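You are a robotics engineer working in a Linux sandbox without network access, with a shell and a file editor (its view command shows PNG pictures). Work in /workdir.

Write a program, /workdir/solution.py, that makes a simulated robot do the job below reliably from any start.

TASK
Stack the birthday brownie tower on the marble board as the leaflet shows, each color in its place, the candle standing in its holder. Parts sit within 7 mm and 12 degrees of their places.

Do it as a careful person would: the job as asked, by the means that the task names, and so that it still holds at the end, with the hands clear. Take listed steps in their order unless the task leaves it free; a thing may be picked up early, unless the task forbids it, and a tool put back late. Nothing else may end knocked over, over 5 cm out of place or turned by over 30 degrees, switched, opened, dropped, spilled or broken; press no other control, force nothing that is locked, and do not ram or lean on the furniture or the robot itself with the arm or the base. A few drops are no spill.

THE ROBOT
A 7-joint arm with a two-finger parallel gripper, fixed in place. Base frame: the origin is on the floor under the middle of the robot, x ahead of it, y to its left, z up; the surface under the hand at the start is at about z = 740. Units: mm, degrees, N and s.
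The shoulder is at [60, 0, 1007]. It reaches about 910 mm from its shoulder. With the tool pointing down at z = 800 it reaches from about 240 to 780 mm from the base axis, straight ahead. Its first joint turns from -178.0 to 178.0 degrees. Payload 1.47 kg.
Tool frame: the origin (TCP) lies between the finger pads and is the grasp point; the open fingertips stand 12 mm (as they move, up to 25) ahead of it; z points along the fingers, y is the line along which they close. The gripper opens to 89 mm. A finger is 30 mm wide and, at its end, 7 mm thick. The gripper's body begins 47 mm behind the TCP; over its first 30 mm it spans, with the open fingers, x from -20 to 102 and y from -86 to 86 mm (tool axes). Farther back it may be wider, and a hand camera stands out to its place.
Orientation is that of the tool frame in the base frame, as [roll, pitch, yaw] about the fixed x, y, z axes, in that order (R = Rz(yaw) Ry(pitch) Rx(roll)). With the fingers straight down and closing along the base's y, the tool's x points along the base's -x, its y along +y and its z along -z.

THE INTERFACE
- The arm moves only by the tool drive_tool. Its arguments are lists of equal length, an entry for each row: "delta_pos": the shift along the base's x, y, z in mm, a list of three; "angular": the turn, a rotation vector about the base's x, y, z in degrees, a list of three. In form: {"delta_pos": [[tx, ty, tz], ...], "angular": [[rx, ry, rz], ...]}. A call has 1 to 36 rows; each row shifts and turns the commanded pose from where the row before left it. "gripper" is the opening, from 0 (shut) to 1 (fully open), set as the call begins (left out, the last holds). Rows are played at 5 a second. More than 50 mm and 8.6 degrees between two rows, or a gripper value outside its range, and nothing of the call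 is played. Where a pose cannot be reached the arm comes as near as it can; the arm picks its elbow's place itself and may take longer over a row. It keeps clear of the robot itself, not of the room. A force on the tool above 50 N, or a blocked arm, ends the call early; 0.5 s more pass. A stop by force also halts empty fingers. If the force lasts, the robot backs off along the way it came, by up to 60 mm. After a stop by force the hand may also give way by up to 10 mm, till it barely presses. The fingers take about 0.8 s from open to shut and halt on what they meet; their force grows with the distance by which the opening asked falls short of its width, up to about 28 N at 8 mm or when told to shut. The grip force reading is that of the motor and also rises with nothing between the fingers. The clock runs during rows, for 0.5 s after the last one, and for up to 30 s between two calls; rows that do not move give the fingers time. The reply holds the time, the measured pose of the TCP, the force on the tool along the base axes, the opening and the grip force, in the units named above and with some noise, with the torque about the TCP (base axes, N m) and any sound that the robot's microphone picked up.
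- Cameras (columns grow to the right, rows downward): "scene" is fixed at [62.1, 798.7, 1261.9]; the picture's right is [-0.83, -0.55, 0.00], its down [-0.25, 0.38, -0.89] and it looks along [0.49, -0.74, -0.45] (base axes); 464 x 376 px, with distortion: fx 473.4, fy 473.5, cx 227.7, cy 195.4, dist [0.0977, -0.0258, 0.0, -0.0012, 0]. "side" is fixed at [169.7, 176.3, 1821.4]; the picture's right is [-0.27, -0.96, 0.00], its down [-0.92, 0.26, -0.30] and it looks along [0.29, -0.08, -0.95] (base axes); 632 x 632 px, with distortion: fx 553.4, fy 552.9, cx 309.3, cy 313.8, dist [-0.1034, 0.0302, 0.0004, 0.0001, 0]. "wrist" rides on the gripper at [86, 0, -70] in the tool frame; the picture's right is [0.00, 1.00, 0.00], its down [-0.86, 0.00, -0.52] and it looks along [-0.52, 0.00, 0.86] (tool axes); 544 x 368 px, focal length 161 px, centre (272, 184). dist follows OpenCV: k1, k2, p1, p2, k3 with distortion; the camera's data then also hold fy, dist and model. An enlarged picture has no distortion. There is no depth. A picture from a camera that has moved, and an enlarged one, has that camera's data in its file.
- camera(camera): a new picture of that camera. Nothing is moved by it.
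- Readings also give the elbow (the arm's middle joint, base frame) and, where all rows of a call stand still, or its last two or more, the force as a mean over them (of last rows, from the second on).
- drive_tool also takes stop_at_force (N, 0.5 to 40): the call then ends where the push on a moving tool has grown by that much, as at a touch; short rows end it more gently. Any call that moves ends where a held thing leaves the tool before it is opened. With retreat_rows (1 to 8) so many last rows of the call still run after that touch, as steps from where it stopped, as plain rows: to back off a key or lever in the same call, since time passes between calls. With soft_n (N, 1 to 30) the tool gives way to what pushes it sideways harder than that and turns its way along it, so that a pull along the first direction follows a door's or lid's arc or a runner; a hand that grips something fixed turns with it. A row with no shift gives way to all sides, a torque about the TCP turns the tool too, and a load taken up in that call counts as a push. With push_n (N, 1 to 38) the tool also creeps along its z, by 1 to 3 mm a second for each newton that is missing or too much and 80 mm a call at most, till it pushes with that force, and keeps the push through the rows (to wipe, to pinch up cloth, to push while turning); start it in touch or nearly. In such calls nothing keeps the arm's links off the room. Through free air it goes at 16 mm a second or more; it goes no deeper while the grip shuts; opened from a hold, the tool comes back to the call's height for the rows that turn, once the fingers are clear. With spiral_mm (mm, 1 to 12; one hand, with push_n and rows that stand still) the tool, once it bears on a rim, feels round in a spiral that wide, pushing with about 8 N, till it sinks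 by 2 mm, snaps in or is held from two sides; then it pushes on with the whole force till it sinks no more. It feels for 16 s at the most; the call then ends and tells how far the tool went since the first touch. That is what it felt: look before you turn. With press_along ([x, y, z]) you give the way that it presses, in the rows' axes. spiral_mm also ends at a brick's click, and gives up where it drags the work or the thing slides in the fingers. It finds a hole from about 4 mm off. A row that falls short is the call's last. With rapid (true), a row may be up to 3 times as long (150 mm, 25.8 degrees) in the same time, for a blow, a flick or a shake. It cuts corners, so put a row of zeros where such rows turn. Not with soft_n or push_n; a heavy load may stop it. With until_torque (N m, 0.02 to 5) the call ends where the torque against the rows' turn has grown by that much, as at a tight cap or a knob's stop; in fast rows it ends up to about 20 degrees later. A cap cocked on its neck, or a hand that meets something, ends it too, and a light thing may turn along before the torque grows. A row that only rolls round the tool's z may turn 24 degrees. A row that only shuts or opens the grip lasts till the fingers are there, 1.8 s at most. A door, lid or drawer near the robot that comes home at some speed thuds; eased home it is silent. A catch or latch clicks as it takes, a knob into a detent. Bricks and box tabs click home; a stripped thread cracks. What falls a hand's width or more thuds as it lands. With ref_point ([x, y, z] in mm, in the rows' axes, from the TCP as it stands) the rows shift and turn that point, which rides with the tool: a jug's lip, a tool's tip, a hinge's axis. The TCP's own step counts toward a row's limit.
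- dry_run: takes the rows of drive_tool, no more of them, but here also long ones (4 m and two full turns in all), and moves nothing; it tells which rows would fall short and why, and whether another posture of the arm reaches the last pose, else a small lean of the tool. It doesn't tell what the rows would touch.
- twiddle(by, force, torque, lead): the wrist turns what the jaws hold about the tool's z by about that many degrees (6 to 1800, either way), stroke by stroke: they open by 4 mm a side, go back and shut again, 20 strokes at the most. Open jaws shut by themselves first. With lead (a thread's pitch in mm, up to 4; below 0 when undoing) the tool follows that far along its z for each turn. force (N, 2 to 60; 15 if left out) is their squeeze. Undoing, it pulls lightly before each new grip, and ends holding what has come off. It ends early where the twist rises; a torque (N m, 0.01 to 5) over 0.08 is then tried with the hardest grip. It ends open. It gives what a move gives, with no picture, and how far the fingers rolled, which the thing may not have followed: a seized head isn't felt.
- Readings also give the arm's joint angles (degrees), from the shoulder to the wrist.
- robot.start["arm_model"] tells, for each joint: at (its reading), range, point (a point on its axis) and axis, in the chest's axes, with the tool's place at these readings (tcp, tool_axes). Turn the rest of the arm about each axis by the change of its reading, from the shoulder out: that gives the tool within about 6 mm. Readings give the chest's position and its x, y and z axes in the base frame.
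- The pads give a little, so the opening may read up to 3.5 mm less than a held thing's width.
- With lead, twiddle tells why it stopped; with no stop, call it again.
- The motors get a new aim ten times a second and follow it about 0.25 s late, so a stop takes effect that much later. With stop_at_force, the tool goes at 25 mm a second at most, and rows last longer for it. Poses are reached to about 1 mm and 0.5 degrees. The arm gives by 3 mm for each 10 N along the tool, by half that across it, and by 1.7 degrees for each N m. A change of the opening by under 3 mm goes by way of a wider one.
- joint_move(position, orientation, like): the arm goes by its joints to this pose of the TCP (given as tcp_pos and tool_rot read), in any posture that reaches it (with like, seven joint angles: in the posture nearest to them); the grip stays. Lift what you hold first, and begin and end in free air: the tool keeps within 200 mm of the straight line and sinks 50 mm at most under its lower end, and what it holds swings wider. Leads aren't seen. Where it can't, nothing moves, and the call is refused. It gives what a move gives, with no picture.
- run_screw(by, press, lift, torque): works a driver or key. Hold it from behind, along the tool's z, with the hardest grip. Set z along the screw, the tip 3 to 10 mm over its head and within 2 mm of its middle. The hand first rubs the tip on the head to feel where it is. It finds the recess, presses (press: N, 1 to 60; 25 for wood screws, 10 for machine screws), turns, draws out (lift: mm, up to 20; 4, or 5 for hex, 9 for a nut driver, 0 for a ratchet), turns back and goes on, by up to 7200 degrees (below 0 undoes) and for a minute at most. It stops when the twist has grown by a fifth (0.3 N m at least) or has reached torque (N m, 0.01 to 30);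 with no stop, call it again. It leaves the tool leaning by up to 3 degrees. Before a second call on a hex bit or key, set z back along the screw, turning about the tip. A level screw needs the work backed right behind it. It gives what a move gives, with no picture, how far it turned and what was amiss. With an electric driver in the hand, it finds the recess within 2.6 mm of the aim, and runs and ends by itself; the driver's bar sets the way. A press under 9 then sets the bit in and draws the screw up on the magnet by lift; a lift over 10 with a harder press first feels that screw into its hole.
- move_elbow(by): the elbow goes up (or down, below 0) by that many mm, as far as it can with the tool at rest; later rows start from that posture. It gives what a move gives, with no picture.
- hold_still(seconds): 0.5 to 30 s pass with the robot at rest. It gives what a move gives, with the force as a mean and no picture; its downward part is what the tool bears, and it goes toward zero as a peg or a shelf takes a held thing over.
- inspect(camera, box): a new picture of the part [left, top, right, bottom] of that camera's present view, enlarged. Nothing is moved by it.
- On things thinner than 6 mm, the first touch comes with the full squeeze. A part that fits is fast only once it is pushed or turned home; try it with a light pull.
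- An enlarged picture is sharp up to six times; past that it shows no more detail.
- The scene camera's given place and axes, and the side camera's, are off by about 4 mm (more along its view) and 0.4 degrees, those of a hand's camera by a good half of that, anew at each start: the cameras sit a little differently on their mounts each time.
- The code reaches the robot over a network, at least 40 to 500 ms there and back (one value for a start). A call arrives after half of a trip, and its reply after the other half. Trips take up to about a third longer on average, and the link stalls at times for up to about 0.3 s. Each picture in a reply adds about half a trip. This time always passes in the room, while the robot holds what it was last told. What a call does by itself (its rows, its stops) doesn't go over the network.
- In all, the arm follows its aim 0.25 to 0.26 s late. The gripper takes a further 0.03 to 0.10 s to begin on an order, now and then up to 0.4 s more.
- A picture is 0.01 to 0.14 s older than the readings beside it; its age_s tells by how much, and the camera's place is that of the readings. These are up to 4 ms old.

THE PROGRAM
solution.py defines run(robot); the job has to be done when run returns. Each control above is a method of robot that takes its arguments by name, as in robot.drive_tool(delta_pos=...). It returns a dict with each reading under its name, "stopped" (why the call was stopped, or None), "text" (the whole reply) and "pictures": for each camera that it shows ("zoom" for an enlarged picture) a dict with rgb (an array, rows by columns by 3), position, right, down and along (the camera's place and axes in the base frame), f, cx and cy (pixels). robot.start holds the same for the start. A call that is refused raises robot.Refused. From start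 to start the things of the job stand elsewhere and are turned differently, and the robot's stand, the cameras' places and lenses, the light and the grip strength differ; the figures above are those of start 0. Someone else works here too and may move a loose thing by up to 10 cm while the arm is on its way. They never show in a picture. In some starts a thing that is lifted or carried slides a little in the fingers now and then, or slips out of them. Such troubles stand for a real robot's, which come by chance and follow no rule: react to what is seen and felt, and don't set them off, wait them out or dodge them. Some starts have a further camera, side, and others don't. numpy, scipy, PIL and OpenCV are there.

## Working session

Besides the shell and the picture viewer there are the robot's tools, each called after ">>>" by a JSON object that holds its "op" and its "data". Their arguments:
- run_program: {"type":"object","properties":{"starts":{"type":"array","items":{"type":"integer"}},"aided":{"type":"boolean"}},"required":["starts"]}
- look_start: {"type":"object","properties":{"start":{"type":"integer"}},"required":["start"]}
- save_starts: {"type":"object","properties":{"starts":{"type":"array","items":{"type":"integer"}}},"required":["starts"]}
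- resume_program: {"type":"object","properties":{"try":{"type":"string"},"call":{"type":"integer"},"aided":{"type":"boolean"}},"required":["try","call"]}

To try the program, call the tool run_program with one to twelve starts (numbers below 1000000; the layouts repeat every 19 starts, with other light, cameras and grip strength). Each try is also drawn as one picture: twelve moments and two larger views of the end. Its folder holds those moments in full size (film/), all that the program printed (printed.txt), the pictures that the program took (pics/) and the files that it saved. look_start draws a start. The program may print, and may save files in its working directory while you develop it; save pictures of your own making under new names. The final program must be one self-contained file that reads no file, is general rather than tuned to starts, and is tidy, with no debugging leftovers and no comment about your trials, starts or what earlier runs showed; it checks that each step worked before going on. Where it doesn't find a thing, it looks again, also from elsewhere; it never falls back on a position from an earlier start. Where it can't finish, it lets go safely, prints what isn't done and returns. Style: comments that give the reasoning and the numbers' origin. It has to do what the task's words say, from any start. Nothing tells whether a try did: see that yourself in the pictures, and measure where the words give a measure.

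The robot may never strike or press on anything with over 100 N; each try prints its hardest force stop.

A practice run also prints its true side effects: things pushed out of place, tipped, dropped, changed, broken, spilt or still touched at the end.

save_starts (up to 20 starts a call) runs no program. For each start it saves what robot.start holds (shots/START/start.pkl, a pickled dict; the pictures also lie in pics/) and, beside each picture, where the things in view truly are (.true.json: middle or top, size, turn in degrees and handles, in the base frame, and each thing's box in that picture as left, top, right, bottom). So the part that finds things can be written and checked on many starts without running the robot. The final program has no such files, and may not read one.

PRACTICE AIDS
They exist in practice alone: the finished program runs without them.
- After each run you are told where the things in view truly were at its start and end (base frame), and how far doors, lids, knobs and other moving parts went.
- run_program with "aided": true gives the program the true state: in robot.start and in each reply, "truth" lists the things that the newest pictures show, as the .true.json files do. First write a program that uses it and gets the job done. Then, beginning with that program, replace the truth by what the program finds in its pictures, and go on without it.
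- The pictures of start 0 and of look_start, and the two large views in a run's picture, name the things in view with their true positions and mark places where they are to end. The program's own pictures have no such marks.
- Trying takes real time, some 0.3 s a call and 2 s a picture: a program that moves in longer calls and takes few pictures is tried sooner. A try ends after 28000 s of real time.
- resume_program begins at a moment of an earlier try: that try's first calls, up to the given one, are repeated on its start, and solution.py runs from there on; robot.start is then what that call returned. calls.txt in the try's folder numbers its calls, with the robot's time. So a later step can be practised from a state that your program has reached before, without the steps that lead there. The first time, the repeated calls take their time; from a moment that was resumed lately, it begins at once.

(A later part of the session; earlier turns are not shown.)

```bash
cd /workdir && wc -l src/*.py && cat dev/build.sh && cat src/a_shapes.py
```

```text
  202 src/a_shapes.py
  253 src/b_sight.py
  125 src/c_arm.py
  741 src/d_job.py
 1321 total
#!/bin/bash
cd /workdir; cat src/a_shapes.py src/b_sight.py src/c_arm.py src/d_job.py > dev/prog.py
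if [ "$1" = final ]; then cp dev/prog.py solution.py; else cat dev/prog.py dev/debug.py $1 > solution.py; fi
python3 -m py_compile solution.py
"""Stacks the birthday brownie tower on the marble board, with holder and candle.

The program keeps a model of everything on the table as simple solids. It places each
solid by fitting its outline to the colours in the pictures, plans the hand's way against
the same solids, and always does the first step of the leaflet that the model shows as
not done. So a thing that was moved or has slipped is simply found and fetched again.

Units: mm, degrees, N. A pose of the hand is [x, y, z, yaw, tilt]: at yaw 0 the fingers
close along y with the camera on the far side, and tilt swings the fingertips towards
the camera's side. The line of closing is always level.
"""
import collections
import copy
import heapq
import itertools
from contextlib import suppress
from functools import partial

import cv2
import numpy as np
from scipy.ndimage import map_coordinates
from scipy.optimize import least_squares, minimize
from scipy.spatial.transform import Rotation

X, Y, Z = np.eye(3)
CORNERS = np.array(list(itertools.product((-1.0, 1.0), repeat=3)))


class Mishap(Exception):
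    """A step did not turn out as planned; the text says what was seen or felt."""


# ---------------------------------------------------------------- geometry

def turn(vector):
    """Rotation matrix of a rotation vector in degrees."""
    return cv2.Rodrigues(np.radians(np.asarray(vector, float)))[0]


def attitude(yaw, tilt):
    return turn(Z * yaw) @ turn(Y * -tilt) @ np.diag([1.0, -1.0, -1.0])


def heading(yaw):
    return turn(Z * yaw)[:, 0]


def bearing(vector):
    return np.degrees(np.arctan2(vector[1], vector[0]))


def wrap(angle, period=360):
    return (angle + period / 2) % period - period / 2


def raised(pose, height):
    return pose + [0, 0, height, 0, 0]


def apart(a, b):
    """Level distance between two points."""
    return np.hypot(a[0] - b[0], a[1] - b[1])


def block(half, bevel=0.0, level=0.0):
    """Corner points of a block with bevelled edges."""
    return np.vstack([CORNERS * (np.array(half) - bevel * (1 - axis)) for axis in (X, Y, Z)]) + Z * level


def lathe(*rings):
    """Points of a convex round solid, from (radius, level) pairs."""
    return np.array([heading(a) * radius + Z * level for radius, level in rings for a in range(0, 360, 20)])


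def gap(ours, theirs):
    """Least gap between two lists of boxes (centre, axes, half size), by separating axes."""
    pairs = np.indices((len(ours), len(theirs))).reshape(2, -1)
    (ca, ra, ha), (cb, rb, hb) = ([np.array(field)[index] for field in zip(*boxes)]
                                  for boxes, index in zip((ours, theirs), pairs))
    rows_a, rows_b = ra.transpose(0, 2, 1), rb.transpose(0, 2, 1)
    crossed = np.cross(rows_a[:, :, None], rows_b[:, None]).reshape(-1, 9, 3)
    axes = np.concatenate([rows_a, rows_b, crossed], axis=1)
    length = np.linalg.norm(axes, axis=2)
    room = (abs(axes @ (cb - ca)[..., None]) - abs(axes @ ra) @ ha[..., None] - abs(axes @ rb) @ hb[..., None])[..., 0]
    return np.where(length > 0.01, room / (length + 1e-9), -np.inf).max(axis=1).min()


# ---------------------------------------------------------------- the things

# Sizes of the kit, as measured in enlarged pictures.
SIDE, HIGH = 42.0, 28.0         # a square
PITCH, CELL = 57.0, 47.0        # the gold outlines on the board
SQUARE_HALF = (SIDE / 2, SIDE / 2, HIGH / 2)
SQUARE = block((20.5, 20.5, 13.6), bevel=1.8)   # its rounded, lumpy outline shows a little smaller
SQUARES = ("fudge", "blondie", "red", "iced")
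PINS = ("holder", "candle")

# For each kind: half its size, and its convex parts with their colours. The origin is the
# middle and z is up. The holder's flange has its underside at the origin.
KINDS = {
    "fudge": (SQUARE_HALF, [("brown", SQUARE)]),
    "blondie": (SQUARE_HALF, [("yellow", SQUARE)]),
    "red": (SQUARE_HALF, [("red", SQUARE)]),
    "iced": (SQUARE_HALF, [("brown", SQUARE), ("white", block((20, 20, 0.3), level=13.4))]),
    "holder": ((11, 11, 15), [("pink", lathe((0.6, -15), (2, -10), (2, 0))),
                              ("pink", lathe((10.4, 0), (10.4, 2.5))),
                              ("pink", lathe((6.5, 2.5), (6.5, 15)))]),
    "candle": ((3.5, 3.5, 30), [("blue", lathe((2.5, -30), (3.3, -29), (3.3, 25.5), (1, 30)))]),
    "hole": ((3.7, 3.7, 0), [("dark", lathe((3.7, 0)))]),
    "stand": ((50, 20, 11), [("yellow", block((50, 20, 11)))]),
    "board": ((105, 105, 9), [("white", block((105, 105, 9)))]),
    # An A3 card that leans back by 30 degrees on a folded foot; its box takes in all behind it.
    "leaflet": ((80, 210, 148.5), [("white", np.array([(x, y, z) for y in (-210, 210)
                                                       for x, z in ((-80, -148.5), (-80, 148.5), (80, -56))]))]),
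}

# The leaflet's steps 2 to 6 in their order: kind, steps of the grid away from the robot
# and to its left, layer.
PLAN = [("fudge", 0, 0, 0),
        ("blondie", 1, 0, 0), ("blondie", -1, 0, 0), ("blondie", 0, 1, 0), ("blondie", 0, -1, 0),
        ("fudge", 1, 1, 0), ("fudge", 1, -1, 0), ("fudge", -1, 1, 0), ("fudge", -1, -1, 0),
        ("fudge", 0.5, 0.5, 1), ("red", 0.5, -0.5, 1), ("fudge", -0.5, -0.5, 1), ("red", -0.5, 0.5, 1),
        ("iced", 0, 0, 2)]


class Body:
    """A thing of some kind at some place."""

    def __init__(self, kind, centre, axes=np.eye(3), floor=-np.inf):
        self.kind, self.centre, self.axes = kind, np.array(centre, float), axes
        self.half = np.array(KINDS[kind][0], float)
        self.floor = floor      # what is below this level is stuck in a hole, out of sight
        self.match = 0.0        # of the last fit: overlap of outline and colour, 0 to 1
        self.seen = 0.0         # of the last fit: the share of the outline that was in sight
        self.sure = False       # whether it is known how it lies

    def moved(self, shift, spin=(0, 0, 0)):
        other = copy.copy(self)
        other.centre, other.axes = self.centre + shift, turn(spin) @ self.axes
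        return other

    def become(self, other):
        vars(self).update(vars(other))

    def parts(self):
        return [(colour, np.maximum(points @ self.axes.T + self.centre, [-np.inf, -np.inf, self.floor]))
                for colour, points in KINDS[self.kind][1]]

    def along(self, level):
        """The point on its own upright axis at this level."""
        return self.centre + self.axes[:, 2] * level

    @property
    def mouth(self):
        """The middle of its upper face."""
        return self.along(self.half[2])

    @property
    def box(self):
        return self.centre, self.axes, self.half

    @property
    def top(self):
        return self.centre[2] + abs(self.axes[2]) @ self.half

    @property
    def bottom(self):
        return max(2 * self.centre[2] - self.top, self.floor)

    @property
    def yaw(self):
        return bearing(self.axes[:, 0])

    @property
    def lean(self):
        """Angle from upright."""
        return np.degrees(np.arccos(np.clip(self.axes[2, 2], -1, 1)))


def fingertip(width):
    """How far the fingertips stand ahead of the TCP (felt by touching the table)."""
    return np.interp(width, [0, 12, 42, 50, 60, 89], [25, 25.3, 24, 23.2, 21.2, 12.5])


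def hand_boxes(position, axes, width):
    """The hand as boxes, measured in side views: those that the wrist camera can see, and those behind it."""
    tip, inner = fingertip(width), width / 2
    finger = [(15, 0, 7, tip - 42, tip),            # blade
              (10, 0, 14, tip - 42, tip - 7.5),     # rib on its back
              (15, 2, 22, tip - 55, tip - 30),      # knuckle
              (15, 6, 45, -47, tip - 50)]           # link
    spans = [((-x, side * (inner + y0), z0), (x, side * (inner + y1), z1))
             for x, y0, y1, z0, z1 in finger for side in (1, -1)]
    spans.append(((-20, -45, -55), (20, 45, -38)))  # palm
    elbows = 55 + 0.35 * width
    behind = [((-10, -elbows, -85), (10, elbows, -35)),     # the links' outer joints
              ((-38, -52, -280), (38, 52, -55)),            # body and wrist
              ((-57, -18, -125), (108, 18, -58))]           # the camera on its stalk, and a box opposite
    return [[(position + axes @ np.mean(span, axis=0), axes, abs(np.subtract(*span)) / 2) for span in group]
            for group in (spans, behind)]
```

```bash
cd /workdir && cat src/b_sight.py
```

```text
# ---------------------------------------------------------------- sight

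# Colours, taken relative to the board's white paper so that light and colour cast drop out:
# u = log(red / green), v = log(green / blue), light = log(red). Each limit lies midway
# between the colours it parts (table u -0.17, v -0.14; parchment 0.05, 0.15; fudge 0.11 to
# 0.36, up to 0.2; blondie and wood 0.2, 0.4; red 0.5 and more, 0; pink 0.6, -0.3; candle
# -0.4 and less in both). A pixel has the colour where all the margins are above zero.
COLOURS = {
    "brown": lambda u, v, light: (u - 0.08, 0.47 - u, v + 0.12, (-0.5 - light) / 4,
                                  0.6 * u + 0.035 - v + 0.1 * np.clip(-1.3 - light, 0, 2)),
    "yellow": lambda u, v, light: (u - 0.09, 0.5 - u, v - 0.23, v - 0.6 * u - 0.1),
    "red": lambda u, v, light: (u - 0.45, v + 0.17),
    "white": lambda u, v, light: (u + v + 0.15 + light.clip(0), 0.1 - u, 0.085 - v, (light + 1.1) / 4),
    "pink": lambda u, v, light: (u - 0.22, -0.1 - v),
    "blue": lambda u, v, light: ((-0.55 - u - v) / 2,),
    "table": lambda u, v, light: (-0.15 - u - v, u + v + 0.6),
    "dark": lambda u, v, light: ((-1.3 - light) / 8,),
}
SOFTNESS = 0.04     # about the grain of u and v in dark places

# Ways in which a fit may shift (first three) and turn a body, each with its first step.
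SLIDE = [[4, 0, 0, 0, 0, 0], [0, 4, 0, 0, 0, 0]]
RISE = [[0, 0, 4, 0, 0, 0]]
SPIN = [[0, 0, 0, 0, 0, 8]]
TIP = [[0, 0, 0, 8, 0, 0], [0, 0, 0, 0, 8, 0]]


class View:
    """A picture with its camera's place. The camera's axes are the rows right, down, along."""

    def __init__(self, picture, position, axes, white, hand=()):
        self.rgb = cv2.GaussianBlur(picture["rgb"].astype(np.float32), (0, 0), 0.8)
        self.position, self.axes, self.white = position, axes, white
        self.hand = [CORNERS * half @ turned.T + centre for centre, turned, half in hand]
        self.f = picture["f"]
        self.middle = np.array([picture["cx"], picture["cy"]]) - 0.5    # pixel centres are at whole numbers
        self.maps = {}

    def project(self, points):
        local = (points - self.position) @ self.axes.T
        return local[..., :2] / np.maximum(local[..., 2:], 1.0) * self.f + self.middle

    def cast(self, pixels, level):
        """Where the rays through these pixels meet a level plane."""
        rays = np.c_[(pixels - self.middle) / self.f, np.ones(len(pixels))] @ self.axes
        return self.position + rays * ((level - self.position[2]) / rays[:, 2:])

    def distance(self, point):
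        return np.linalg.norm(point - self.position)

    def scale(self, point):
        """Pixels to the mm at this point."""
        return self.f / max((point - self.position) @ self.axes[2], 20.0)

    def sample(self, image, points):
        """The image's values where these points show; 0 outside the picture."""
        pixels = self.project(points)
        return map_coordinates(image, [pixels[..., 1], pixels[..., 0]], order=1)

    def logs(self):
        red, green, blue = np.moveaxis(np.log((self.rgb + 4) / (self.white + 4)), 2, 0).astype(np.float32)
        return red - green, green - blue, red

    def colour(self, name):
        """+1 where a pixel has that colour, -1 where it has not."""
        if name not in self.maps:
            self.maps[name] = np.clip(np.min(COLOURS[name](*self.logs()), axis=0) / SOFTNESS, -1, 1)
        return self.maps[name]

    def cover(self, solids, margin=0.0):
        """Mask of the pixels that these convex solids cover, widened by a margin in mm."""
        mask = np.zeros(self.rgb.shape[:2], np.uint8)
        for points in solids:
            # What lies behind the camera is cut off, 10 mm in front of the lens.
            depth = (points - self.position) @ self.axes[2] - 10
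            i, j = np.nonzero((depth[:, None] > 0) & (depth <= 0))
            cuts = points[i] + (points[j] - points[i]) * (depth[i] / (depth[i] - depth[j]))[:, None]
            points = np.vstack([points[depth > 0], cuts])
            if len(points):
                hull = cv2.convexHull(np.rint(self.project(points)).astype(np.int32))
                cv2.fillConvexPoly(mask, hull, 1)
                cv2.polylines(mask, [hull], True, 1, int(np.clip(2 * margin * self.scale(points.mean(axis=0)), 1, 60)))
        return mask > 0

    def evidence(self, name, others, body=None):
        """The colour's map, cleared where it says nothing about the body: on the hand, on
        other things of that colour, and where things in front may hide it."""
        def in_front(other):
            nearer = self.distance(other.centre) < self.distance(body.centre)
            return other.top > body.bottom + 4 and (nearer or other.bottom > body.top - 4)

        votes = self.colour(name).copy()
        fronts = [other for other in others if body is not None and in_front(other)]
        hidden = self.cover([points for other in fronts for _, points in other.parts()], 1)
        votes[hidden] = np.maximum(votes[hidden], 0)
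        explained = np.zeros(votes.shape, bool)
        printed = body is None or body.kind not in PINS     # the leaflet shows all, but the pins only as specks
        for other in sorted(others, key=lambda other: (other.bottom // 12, -self.distance(other.centre))):
            for colour, points in other.parts():
                if colour == name or (printed and other.kind == "leaflet"):
                    explained |= self.cover([points], 2)
                else:
                    explained &= ~self.cover([points])
        votes[explained & (votes > 0)] = 0
        votes[self.cover(self.hand, 0.3)] = 0
        return votes


class Window:
    """The part of a view round one body, resampled so that every fit costs about the same."""
    SIZE = 160

    def __init__(self, view, body, others, margin):
        self.view = view
        self.colours = sorted({colour for colour, _ in KINDS[body.kind][1]})
        pixels = view.project(np.vstack([points for _, points in body.parts()]))
        limit = view.rgb.shape[1::-1]
        low, high = np.clip(pixels.min(axis=0), 0, limit), np.clip(pixels.max(axis=0), 0, limit)
        span = max(high - low) + 2 * margin * view.scale(body.centre)
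        self.corner, self.zoom = (low + high - span) / 2, self.SIZE / span
        warp = np.c_[np.eye(2), -self.corner] * self.zoom
        self.votes = np.dstack([cv2.warpAffine(view.evidence(name, others, body), warp, (self.SIZE, self.SIZE))
                                for name in self.colours])
        self.area = max(self.paint(body).sum(), 100.0)

    def paint(self, body):
        """The body as it would show, a layer for each colour, the nearer parts on top."""
        canvas = np.zeros(self.votes.shape, np.uint8)
        parts = body.parts()
        if len(self.colours) > 1:
            parts.sort(key=lambda part: -self.view.distance(part[1].mean(axis=0)))
        for colour, points in parts:
            sixteenths = (self.view.project(points) - self.corner) * self.zoom * 16
            cv2.fillConvexPoly(canvas, cv2.convexHull(sixteenths.astype(np.int32)),
                               [255 * (name == colour) for name in self.colours], cv2.LINE_AA, 4)
        return canvas * np.float32(1 / 255)

    def score(self, body):
        return np.vdot(self.paint(body), self.votes) / self.area

    def tally(self, body):
        """Areas: coloured inside the outline, in sight inside it, coloured just outside it."""
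        inside = self.paint(body)
        reach = 2 * int(max(2, 6 * self.view.scale(body.centre) * self.zoom)) + 1
        whole = inside.sum(axis=2)
        ring = (cv2.dilate(whole, np.ones((reach, reach))) - whole)[..., None]
        coloured = np.maximum(self.votes, 0)
        return np.array([(inside * coloured).sum(), (inside * abs(self.votes)).sum(), (ring * coloured).sum()]) / self.area


def fit(guesses, views, others, freedoms, margin=15, stiffness=0.001):
    """Moves a body till its outline best covers its colour in all the views, and returns the
    best outcome of these first guesses. The stiffness keeps it where the views can't tell."""
    windows = [Window(view, guesses[0], others, margin) for view in views]
    freedoms = np.array(freedoms, float)

    def settle(guess, size, fineness):
        def placed(steps):
            return guess.moved(*np.split(steps @ freedoms, 2))

        def cost(steps):
            body = placed(steps)
            return stiffness * steps @ steps - np.mean([window.score(body) for window in windows])

        steps = np.zeros(len(freedoms))
        for spread in size:     # a fresh simplex gets the search out of a narrow valley
            simplex = steps + spread * np.vstack([np.zeros_like(steps), np.eye(len(steps))])
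            best = minimize(cost, steps, method="Nelder-Mead",
                            options={"initial_simplex": simplex, "xatol": fineness, "fatol": 1.0})
            steps = best.x
        return best.fun, placed(steps)

    if len(guesses) > 1:
        guesses = [min((settle(guess, [1.5], 0.15) for guess in guesses), key=lambda outcome: outcome[0])[1]]
    body = settle(guesses[0], [1.0, -0.4], 0.02)[1]
    coloured, in_sight, spilt = np.mean([window.tally(body) for window in windows], axis=0)
    body.match, body.seen = coloured / (in_sight + spilt + 1e-6), in_sight
    return body


def crust_side(square, views, expected):
    return square.axes[:, 2] @ expected


def peaks(views, colours, others, size, levels):
    """Yields the places where all views show a patch of these colours, best first."""
    cell = 3.0
    grid = np.stack(np.meshgrid(np.arange(330, 1000, cell), np.arange(-620, 620, cell), 0.0, indexing="ij"), -1)[:, :, 0]
    votes = [np.max([view.evidence(name, others) for name in colours], axis=0).clip(0) for view in views]
    width = int(size / cell) | 1
    layers = []
    for level in levels:
        total = sum(cv2.remap(vote, view.project(grid + Z * level).astype(np.float32), None, cv2.INTER_LINEAR)
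                    for view, vote in zip(views, votes))
        # Rays through like things in a row also meet in the air, so the lower place counts more.
        layers.append(cv2.blur(total / len(views), (width, width)) * (1 - 0.001 * (level - levels[0])))
    layers = np.array(layers)
    while layers.max() > 0.5 / len(views):
        k, i, j = np.unravel_index(layers.argmax(), layers.shape)
        yield grid[i, j] + Z * levels[k]
        layers[:, np.linalg.norm(grid - grid[i, j], axis=2) < 30] = -1


def find_board(view, table):
    """The board is the white square frame, 210 mm across, with no white just outside it."""
    cell = 4.0
    grid = np.stack(np.meshgrid(np.arange(250, 1000, cell), np.arange(-450, 450, cell), table + 18.0, indexing="ij"), -1)[:, :, 0]
    white = view.sample(view.colour("white"), grid)
    offsets = (np.moveaxis(np.indices((81, 81)), 0, 2) - 40) * cell
    outcomes = []
    for yaw in range(-45, 45, 5):
        ring = abs(offsets @ turn(Z * yaw)[:2, :2]).max(axis=2)
        frame, outside = (ring > 82) & (ring < 102), (ring > 108) & (ring < 118)
        score = cv2.filter2D(white, -1, frame / frame.sum() - outside / outside.sum())
        outcomes.append((score.max(), yaw, score.argmax()))
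    _, yaw, index = max(outcomes)
    return fit([Body("board", grid.reshape(-1, 3)[index] - Z * 9, turn(Z * yaw))], [view], [], SLIDE + SPIN)


def grid_marks():
    """Points on the gold outlines and the directions across them, in the board's frame."""
    cells, sides = (-PITCH, 0, PITCH), (-CELL / 2, CELL / 2)
    marks = np.array([(a + side, b + step, 9) for a in cells for b in cells for side in sides for step in range(-16, 17, 8)])
    return np.vstack([marks, marks[:, [1, 0, 2]]]), np.repeat([X, Y], len(marks), axis=0)


def find_marks(view, board):
    """Finds the gold outlines near where the board should have them: (which marks, pixels)."""
    marks, across = grid_marks()
    offsets = np.arange(-16, 16.01, 0.25)
    lines = marks[:, None] + across[:, None] * offsets[:, None]
    gold = view.logs()[1]
    gold[view.cover(view.hand, 3)] = np.nan
    profile = np.mean([view.sample(gold, (lines + np.cross(across, Z)[:, None] * step) @ board.axes.T + board.centre)
                       for step in (-3, -1.5, 0, 1.5, 3)], axis=0)
    # A line is yellower than the paper 2 mm to either side of it.
    ridge = np.nan_to_num(profile - np.maximum(np.roll(profile, 8, 1), np.roll(profile, -8, 1))).clip(0)
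    ridge[:, abs(offsets) > 14] = 0
    # Lines are only 10 mm apart, so all of one direction first vote on a common shift.
    for group in (across[:, 0] == 1, across[:, 1] == 1):
        common = offsets[np.convolve(ridge[group].sum(axis=0), np.hanning(13), "same").argmax()]
        ridge[group] *= abs(offsets - common) < 4
    found = ridge.max(axis=1) > max(0.012, 0.2 * np.percentile(ridge.max(axis=1), 80))
    weights = (ridge - 0.3 * ridge.max(axis=1, keepdims=True)).clip(0)[found]
    spots = marks[found] + across[found] * (weights @ offsets / weights.sum(axis=1))[:, None]
    return found, view.project(spots @ board.axes.T + board.centre)


def paper_colour(view, board):
    spots = np.array([(a, b, 9) for a in np.arange(-70, 71, 7) for b in np.arange(-70, 71, 7)]) @ board.axes.T + board.centre
    return np.array([np.median(view.sample(view.rgb[..., k], spots)) for k in range(3)])
```

```bash
cd /workdir && cat src/c_arm.py && sed -n 1,330p src/d_job.py
```

```text
# ---------------------------------------------------------------- the arm

class Arm:
    """Moves the hand through poses and takes its pictures."""
    OPEN = 89.0
    HOME = np.array([430.0, 0.0, 1020.0, 0.0, 0.0])

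    def __init__(self, robot):
        self.robot, self.state = robot, robot.start
        picture = robot.start["pictures"]["wrist"]
        # The wrist camera in the tool's frame; calibrating corrects both.
        self.lens = self.axes.T @ (picture["position"] - self.position)
        self.sight = Rotation.from_matrix(self.camera_axes(picture) @ self.axes).as_matrix()
        self.white = {}
        self.aim = self.aim_axes = None     # the commanded pose, from which rows count

    @staticmethod
    def camera_axes(picture):
        return np.array([picture["right"], picture["down"], picture["along"]])

    @property
    def position(self):
        return np.array(self.state["tcp_pos"], float)

    @property
    def axes(self):
        return Rotation.from_euler("xyz", self.state["tool_rot"], degrees=True).as_matrix()

    @property
    def width(self):
        return self.state["gripper_width"]

    @property
    def wound(self):
        """Where two joints turn about nearly the same line, 1 and 3 or 5 and 7, they creep in
        opposite ways, till one of them is at its end."""
        angles = self.state["joint angles"]
        return abs(angles[2]) > 60 or abs(angles[4]) > 90

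    def unfold(self):
        """Goes home, to the posture with the elbow up and joints 1, 3, 5 and 7 in the middle."""
        self.state = self.robot.joint_move(position=self.HOME[:3].tolist(), orientation=[180, 0, 0],
                                           like=[0, -20, 0, 130, 0, 70, 0])
        self.aim, self.aim_axes = self.HOME.copy(), attitude(0, 0)

    def waypoints(self, targets, step, swing):
        poses = [self.aim]
        for target, length in zip(targets, np.broadcast_to(step, len(targets))):
            change = target - poses[-1]
            count = int(np.ceil(max(np.linalg.norm(change[:3]) / length, np.linalg.norm(change[3:]) / swing, 1)))
            poses += list(poses[-1] + change * np.arange(1, count + 1)[:, None] / count)
        return poses[1:]

    def rows(self, poses):
        axes = [self.aim_axes] + [attitude(*pose[3:]) for pose in poses]
        return {"delta_pos": np.diff([self.aim] + poses, axis=0)[:, :3].tolist(),
                "angular": [Rotation.from_matrix(b @ a.T).as_rotvec(degrees=True).tolist() for a, b in zip(axes, axes[1:])]}

    def can_reach(self, targets):
        return not self.robot.dry_run(**self.rows(self.waypoints(targets, 150, 30)[:36])).get("would fall short")

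    def move(self, *targets, step=45, rest=2, opening=None, feel=None):
        """Goes through these poses in straight lines; step is the mm a row, for all or for each.
        With feel (N) it stops at a touch and then returns True."""
        poses = self.waypoints(targets, step, 8)
        poses += [(poses or [self.aim])[-1]] * rest     # the arm follows late and needs these rows to settle
        options = {} if opening is None else {"gripper": opening / self.OPEN}
        if feel:
            options["stop_at_force"] = feel
        for first in range(0, len(poses), 36):
            batch = poses[first:first + 36]
            self.state = self.robot.drive_tool(**self.rows(batch), **options)
            self.aim, self.aim_axes = batch[-1].copy(), attitude(*batch[-1][3:])
            stopped = self.state["stopped"]
            if stopped:
                touched = feel and "as was asked" in stopped
                self.take_aim(batch[0][3], keep_line=touched)
                if touched:
                    return True
                raise Mishap(stopped)
        # After a fast move the arm stays up to 4 mm from its aim; a slow one brings it within 1 mm.
        if np.linalg.norm(self.position - self.aim[:3]) > 10 or "out of reach" in self.state["text"]:
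            self.take_aim(self.aim[3])
            raise Mishap("the arm fell short of its goal")
        return False

    def take_aim(self, yaw, keep_line=False):
        """After a stop the commanded pose is known only from the readings."""
        if keep_line:
            self.aim[2] = self.position[2]
            return
        self.state = self.robot.hold_still(seconds=0.5)
        self.aim_axes = self.axes
        yaw += wrap(bearing(self.axes[:, 1]) + 90 - yaw)
        fingers = self.axes[:, 2]
        self.aim = np.r_[self.position, yaw, np.degrees(np.arctan2(fingers @ heading(yaw), -fingers[2]))]

    def grip(self, opening):
        self.move(rest=1, opening=opening)

    def look(self, point=None, radius=None, camera="wrist"):
        """A new view, enlarged to show about this radius (mm) round the point."""
        def view_of(picture):
            if camera == "wrist":
                place = self.position + self.axes @ self.lens, self.sight @ self.axes.T
            else:
                place = picture["position"], self.camera_axes(picture)
            return View(picture, *place, self.white.get(camera), hand_boxes(self.position, self.axes, self.width)[0])

        if point is None:
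            return view_of(self.robot.camera(camera=camera)["pictures"][camera])
        whole = view_of(self.robot.start["pictures"][camera])
        size = np.array(whole.rgb.shape[1::-1])
        half = size / 2 * np.clip(radius * whole.scale(point) / (size[1] / 2), 1 / 6, 1)    # sharp up to six times
        middle = np.clip(whole.project(point), half, size - half)
        box = [int(round(edge)) for edge in (*(middle - half), *(middle + half))]
        return view_of(self.robot.inspect(camera=camera, box=box)["pictures"]["zoom"])

    def facing(self, point, yaw, tilt, distance, ahead=8):
        """The pose that has the point at this distance from the camera, so many degrees
        above the picture's middle, where the fingers don't hide it."""
        ray = self.sight[2] * np.cos(np.radians(ahead)) - self.sight[1] * np.sin(np.radians(ahead))
        return np.r_[point - attitude(yaw, tilt) @ (self.lens + ray * distance), yaw, tilt]


# ---------------------------------------------------------------- the job

# A way to take or set down a thing: the pose, the pose to come down from, the fingers' opening.
Option = collections.namedtuple("Option", "cost pose above opening body")


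class Job:
    DEEP, SHALLOW = 14.0, 6.5   # how far the fingers reach down a square; only their last 7.5 mm are thin
    CEILING = 1130.0
    TILTS = (-30, 40)           # beyond these, the camera or the wrist comes too near the table

    def __init__(self, robot):
        self.arm = Arm(robot)
        self.table = 740.0      # as the robot's description gives it, till it is measured
        self.board = None
        self.things = []        # all that has been found, but for the load
        self.load = None        # what the hand holds, in the tool's frame
        self.bare = []          # places on the bare table, where a thing can be set aside
        self.trued = [0] * len(PLAN)

    def others(self, *bodies):
        return [thing for thing in self.things if thing not in bodies]

    def all_of(self, kind):
        return [thing for thing in self.things if thing.kind == kind]

    def floor_at(self, point, body=None):
        """Level of the highest flat thing under this point."""
        return max([self.table] + [thing.top for thing in self.others(body)
                                   if abs(thing.axes[2, 2]) > 0.98 and thing.kind != "candle" and thing.centre[2] < point[2]
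                                   and all(abs((point - thing.centre) @ thing.axes)[:2] < thing.half[:2])])

    def on_board(self, body):
        return all(abs((body.centre - self.board.centre) @ self.board.axes)[:2] < self.board.half[:2] + 10)

    def uppermost(self, body):
        """The body, or else what has to be taken off it first."""
        for other in self.others(body):
            if (other.kind in SQUARES + PINS and other.centre[2] > body.centre[2] + 10
                    and gap([other.box], [body.moved(Z * 6).box]) < -3):
                return self.uppermost(other)
        return body

    # ------------------------------------------------------------ getting about

    def carried(self, pose=None):
        """The load in the room, with the hand at that pose or where it is now."""
        position, axes = (self.arm.position, self.arm.axes) if pose is None else (pose[:3], attitude(*pose[3:]))
        return Body(self.load.kind, position + axes @ self.load.centre, axes @ self.load.axes)

    def clearance(self, pose, opening, aim_at=None):
        """Room round the hand and its load. With a body to take or set down, that doesn't count."""
        ours = sum(hand_boxes(pose[:3], attitude(*pose[3:]), opening), [])
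        if self.load and aim_at is None:
            ours.append(self.carried(pose).box)
        # The table counts as 4 mm lower, since the fingertips may go right down to it.
        table = (np.array([700, 0, self.table - 104]), np.eye(3), np.array([500, 900, 100]))
        return gap(ours, [table] + [thing.box for thing in self.others(aim_at)])

    def route(self, pose, opening):
        """Up, across and down, no higher than it takes to pass everything by 14 mm, which is as
        far as a load can slide in the fingers. At a pinch 4 mm will do."""
        start = self.arm.aim
        count = int(max(apart(start, pose) / 25, abs(pose - start)[3:].max() / 10)) + 2
        for room, level in itertools.product((14, 4), np.arange(min(start[2], pose[2]), self.CEILING, 8)):
            ends = [raised(end, max(0, level - end[2])) for end in (start, pose)]
            if all(self.clearance(point, opening) > room for point in np.linspace(*ends, count)):
                return ends + [pose]
        return None

    def travel(self, pose, opening=Arm.OPEN, rest=2):
        """Goes to a pose. Empty fingers take this opening on the way."""
        way = self.route(pose, self.arm.width if self.load else opening)
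        if way is None:
            raise Mishap("no clear way for the hand")
        self.arm.move(*way, opening=None if self.load else opening, rest=rest)

    def go_home(self):
        try:
            self.travel(self.arm.HOME)
        except Mishap:
            # A joint is at its end. The joint move sinks by 50 mm at most, so from this height it is safe.
            if self.arm.position[2] < self.table + 200:
                raise
        self.arm.unfold()

    def unwind(self):
        if self.arm.wound:
            self.go_home()

    def cheapest(self, options, wanted):
        """The cheapest option that is clear and within reach. Less room than wanted adds to the cost."""
        queue = sorted((option.cost, order, False, option) for order, option in enumerate(options))
        too_far = set()
        while queue:
            cost, order, weighed, option = heapq.heappop(queue)
            stance = (id(option.body), *np.round(option.pose[3:]))
            if stance in too_far:
                continue
            if not weighed:
                room = self.clearance(option.pose, option.opening, option.body)
                if room > 0.5:
                    heapq.heappush(queue, (cost + 6 * max(0, wanted - room), order, True, option))
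                continue
            way = self.route(option.above, option.opening)
            if way and self.arm.can_reach(way + [option.pose]):
                return option
            too_far.add(stance)
        return None

    # ------------------------------------------------------------ finding things

    def look(self, point, radius):
        """A view of the room from the wrist; what the load hides counts as unseen."""
        view = self.arm.look(point, radius)
        if self.load:
            view.hand += [points for _, points in self.carried().parts()]
        return view

    def overview(self, x, y, yaw=0, radius=265):
        """A picture from 350 mm above this place; at a tilt of 31 the camera looks straight down."""
        below = np.array([x, y, self.table])
        self.unwind()
        self.travel(self.arm.facing(below, yaw, 31, 350, ahead=0))
        return self.look(below + heading(yaw) * 110, radius)

    def locate_board(self):
        for x, y in ((560, 0), (520, 200), (520, -200)):
            view = self.overview(x, y, radius=400)
            if view.white is None:
                # Till the paper is found, the brightest part of the picture stands for white.
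                pixels = view.rgb.reshape(-1, 3)
                view.white = np.median(pixels[pixels[:, 2] > np.percentile(pixels[:, 2], 95)], axis=0)
            board = find_board(view, self.table)
            if board.match > 0.5:
                break
        else:
            raise Mishap("the board is not to be seen")
        if self.board is None:
            self.board = board
            self.things.append(board)
            self.arm.white["wrist"] = paper_colour(view, board)
            self.arm.white["scene"] = paper_colour(self.arm.look(board.centre, 150, "scene"), board)
        self.board.become(fit([board], [view], self.others(self.board), SLIDE + SPIN))

    def calibrate(self):
        """The wrist camera sits up to 4 mm and half a degree from its given place. Views of the
        empty board's outlines from five sides give its true place, and the board's with it."""
        arm, shots = self.arm, []
        for yaw, tilt in ((-80, 30), (-60, 0), (0, 10), (60, 0), (80, 30)):
            self.travel(arm.facing(self.board.along(9), yaw, tilt, 240, ahead=12))
            view = arm.look(self.board.along(9), 115)
            shots.append((view, arm.position, arm.axes, *find_marks(view, self.board)))
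        marks, across = grid_marks()

        def corrected(change):
            return arm.lens + change[:3], arm.sight @ turn(change[3:6]), self.board.moved(change[6:9], Z * change[9])

        def misses(change):
            lens, sight, board = corrected(change)
            errors = []
            for view, position, axes, found, pixels in shots:
                view.position, view.axes = position + axes @ lens, sight @ axes.T
                spots = (view.cast(pixels, board.top) - board.centre) @ board.axes
                errors.append(((spots - marks[found]) * across[found]).sum(axis=1))
            return np.concatenate(errors)

        if min(len(pixels) for *_, pixels in shots) < 60:
            raise Mishap("the board's outlines are not where the board was")
        best = least_squares(misses, np.zeros(10), loss="soft_l1", f_scale=0.2)
        if np.percentile(abs(best.fun), 85) > 0.5:
            raise Mishap("the views of the board disagree")
        arm.lens, arm.sight, board = corrected(best.x)
        self.board.become(board)
        self.table = board.bottom
        # The exposure varies, and the paper's colour is truest where it is least bright.
        arm.white["wrist"] = min((paper_colour(view, board) for view, *_ in shots), key=sum)

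    def find_leaflet(self, views):
        """The leaflet is in the hand's way and has pictures of squares, so its place matters."""
        lean = turn(Y * 30)
        guesses = [Body("leaflet", [self.board.centre[0] + x, y, self.table] + lean @ [80, 0, 148.5], lean)
                   for y in (100, -100, 300) for x in (160, 260)]
        return fit(guesses, views, [self.board], np.array(SLIDE + SPIN) * [6, 6, 1, 1, 1, 1], margin=250)

    def attitudes(self, kind, point, anyhow):
        """First guesses at how a thing of this kind stands there, or with anyhow, lies there."""
        if kind == "stand":
            return [Body(kind, [*point[:2], self.table + 11], turn(Z * yaw)) for yaw in range(0, 180, 30)]
        if kind in PINS:
            floor = self.floor_at(point + Z * 8)
            guesses = [Body(kind, [*point[:2], floor + (0 if kind == "holder" else 14)], floor=floor)]
            # A fallen holder rests on its flange and one end, or stands on its head.
            leans = {"holder": (55, 110, 180), "candle": (90,)}[kind]
            poses = [turn(Z * yaw) @ turn(Y * lean) for lean in leans for yaw in range(0, 360, 45)]
        else:
            guesses = [Body(kind, point, turn(Z * yaw)) for yaw in (0, 30, 60)]
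            poses = [turn(Z * yaw) @ turn(Y * 90) for yaw in range(0, 360 if kind == "iced" else 180, 45)]
            poses += [turn(Z * yaw) @ turn(Y * 180) for yaw in (0, 45) if kind == "iced"]
        return guesses + [Body(kind, point, axes) for axes in poses if anyhow]

    def search(self, kind, views):
        """The best fit for one more thing of this kind, among the patches that nothing explains."""
        colours = {colour for colour, _ in KINDS[kind][1]}
        size = {"holder": 12, "candle": 3, "stand": 60}.get(kind, 30)
        levels = self.table + (np.arange(4, 150, 8) if kind in PINS else np.arange(16, 110, 14))
        best = None
        for point in itertools.islice(peaks(views, colours, self.things, size, levels), 4):
            if kind in PINS:
                # They are too small to judge from so high up, and nothing else has their colours.
                return Body(kind, point)
            if kind in SQUARES:
                # Height is told poorly from here, so it is taken from what lies beneath; trays are 4 mm thick.
                point[2] = max(self.floor_at(point), self.table + 4) + HIGH / 2
            for anyhow in (False, True):
                body = fit(self.attitudes(kind, point, anyhow), views, self.things, SLIDE + SPIN, margin=40)
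                if body.match > (0.7 if kind == "stand" else 0.8):
                    # At first all lies as it was laid out. What turns up later may have tumbled.
                    body.sure = kind == "stand" or not (anyhow or self.bare)
                    return body
                if body.match > (best.match if best else 0.4):
                    best = body
        return best

    def find_bare(self, views):
        """The places within easy reach that have only table for 50 mm around."""
        patch = np.array([(x, y, 0) for x in range(-50, 51, 10) for y in range(-50, 51, 10)])
        spots = [np.array([x, y, self.table]) for x in range(380, 720, 30) for y in range(-420, 421, 30) if np.hypot(x, y) < 720]
        votes = [view.evidence("table", []) for view in views]
        return [Body("fudge", spot + Z * HIGH / 2, self.board.axes) for spot in spots
                if np.max([view.sample(vote, spot + patch) for view, vote in zip(views, votes)], axis=0).mean() > 0.9]

    def survey(self):
        """Looks over the whole table: keeps what is still in its place and searches for the rest."""
        side = 1 if self.arm.aim[1] > 0 else -1
        views = [self.overview(560, y * side) for y in (260, 0, -260)]
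        # The tower's squares hide one another, so they are judged in close views only.
        built = self.built()
        if not self.board_stays(views):
            self.locate_board()
            built = []
        for leaflet in self.all_of("leaflet"):
            self.things.remove(leaflet)
        self.things.append(self.find_leaflet(views))
        for thing in self.others(self.board, *self.all_of("leaflet"), *built):
            if not (thing.sure and self.refit(thing, views, noise=6)):
                self.things.remove(thing)
        # Where something is missing, there are further views from the near and far sides.
        for places in ([], [(450, 250, 60), (450, -250, -60)], [(680, -250, 0), (680, 250, 0)]):
            views += [self.overview(*place) for place in places]
            for kind in self.missing():
                body = self.search(kind, views)
                if body:
                    self.things.append(body)
            if not self.missing():
                break
        self.bare = self.bare or self.find_bare(views)
        for thing in self.others():
            if thing.kind in SQUARES + PINS and self.on_board(thing) and not thing.sure:
                self.examine(thing)

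    def missing(self):
        kit = [*PINS, "stand"] + [kind for kind, *_ in PLAN]
        for thing in self.things + [self.load] * bool(self.load):
            if thing.kind in kit:
                kit.remove(thing.kind)
        return kit

    def board_stays(self, views, *before):
        """Shadows on the board shift this fit by up to 6 mm, so only twice that counts as a move."""
        board = fit([self.board], views, self.others(self.board) + list(before), SLIDE + SPIN)
        return board.seen < 0.05 or (board.match > 0.6 and apart(board.centre, self.board.centre) < 12
                                     and abs(board.yaw - self.board.yaw) < 6)

    def refit(self, body, views, noise=0.0, rise=False):
        """Whether the body is still about where it was. Its place is brought up to date, unless
        the change is no more than the noise of these views (mm)."""
        found = fit([body], views, self.others(body), SLIDE + SPIN + RISE * rise)
        if found.seen < 0.2:
            return noise > 0
        if found.match < (0.5 if body.kind in PINS else 0.75) or np.linalg.norm(found.centre - body.centre) > 12:
            return False
        if max(apart(found.centre, body.centre), abs(wrap(found.yaw - body.yaw)) / 2) >= noise:
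            body.become(found)
        return True

    def examine(self, body):
        """Slanted close views from three sides tell how a thing lies. The camera looks back at
        a near thing, and out at a far one."""
        views = []
        outward = bearing(body.centre)
        self.unwind()
        for yaw, tilt, ahead in ((-75, -15, 8), (0, 0, 8), (75, -15, 8), (-50, 20, 38), (50, 20, 38), (0, 20, 38),
                                 (-25, 30, 32), (25, 30, 32)):
            pose = self.arm.facing(body.centre, outward + yaw, tilt, 190, ahead)
            if len(views) < 3 and self.cheapest([Option(0, pose, pose, self.arm.OPEN, None)], 0):
                self.travel(pose)
                views.append(self.look(body.centre, 60))
        if len(views) < 2:
            raise Mishap(f"no close view of the {body.kind}")
        self.things.remove(body)
        freedoms = SLIDE + RISE + TIP + SPIN
        found = fit(self.attitudes(body.kind, body.centre, False), views, self.things, freedoms, margin=25)
        if found.match < 0.85 or found.lean > 10:
            found = fit(self.attitudes(body.kind, body.centre, True), views, self.things, freedoms, margin=45)
        if body.kind in SQUARES[:3] and crust_side(found, views, body.axes[:, 2]) < 0:
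            found.axes = found.axes * [1, -1, -1]
        if found.lean < 6:
            # So small a lean is within the fit's error: the thing stands upright.
            found.axes = turn(Z * found.yaw)
            found = fit([found], views, self.things, SLIDE + RISE + SPIN)
        if found.match < 0.6:
            raise Mishap(f"the {body.kind} is not where it seemed to be")
        body.become(found)
        body.sure = True
        self.things.append(body)

    # ------------------------------------------------------------ taking hold

    @staticmethod
    def grip_pose(point, depth, yaw, tilt, width, slant=0.0):
        """The pose with the pads round this point and their leading corner a depth beyond it,
        straight down or at a slant. Tilted pads lead with one corner, so the point is taken
        nearer that corner."""
        side = 1 if tilt + slant >= 0 else -1
        lead = -Z * depth - heading(yaw) * side * 15 * (1 - abs(tilt + slant) / 45)
        corner = point + turn(heading(yaw + 90) * slant) @ lead
        return np.r_[corner - attitude(yaw, tilt) @ [-15 * side, 0, fingertip(width)], yaw, tilt]

    def stances(self, body):
```

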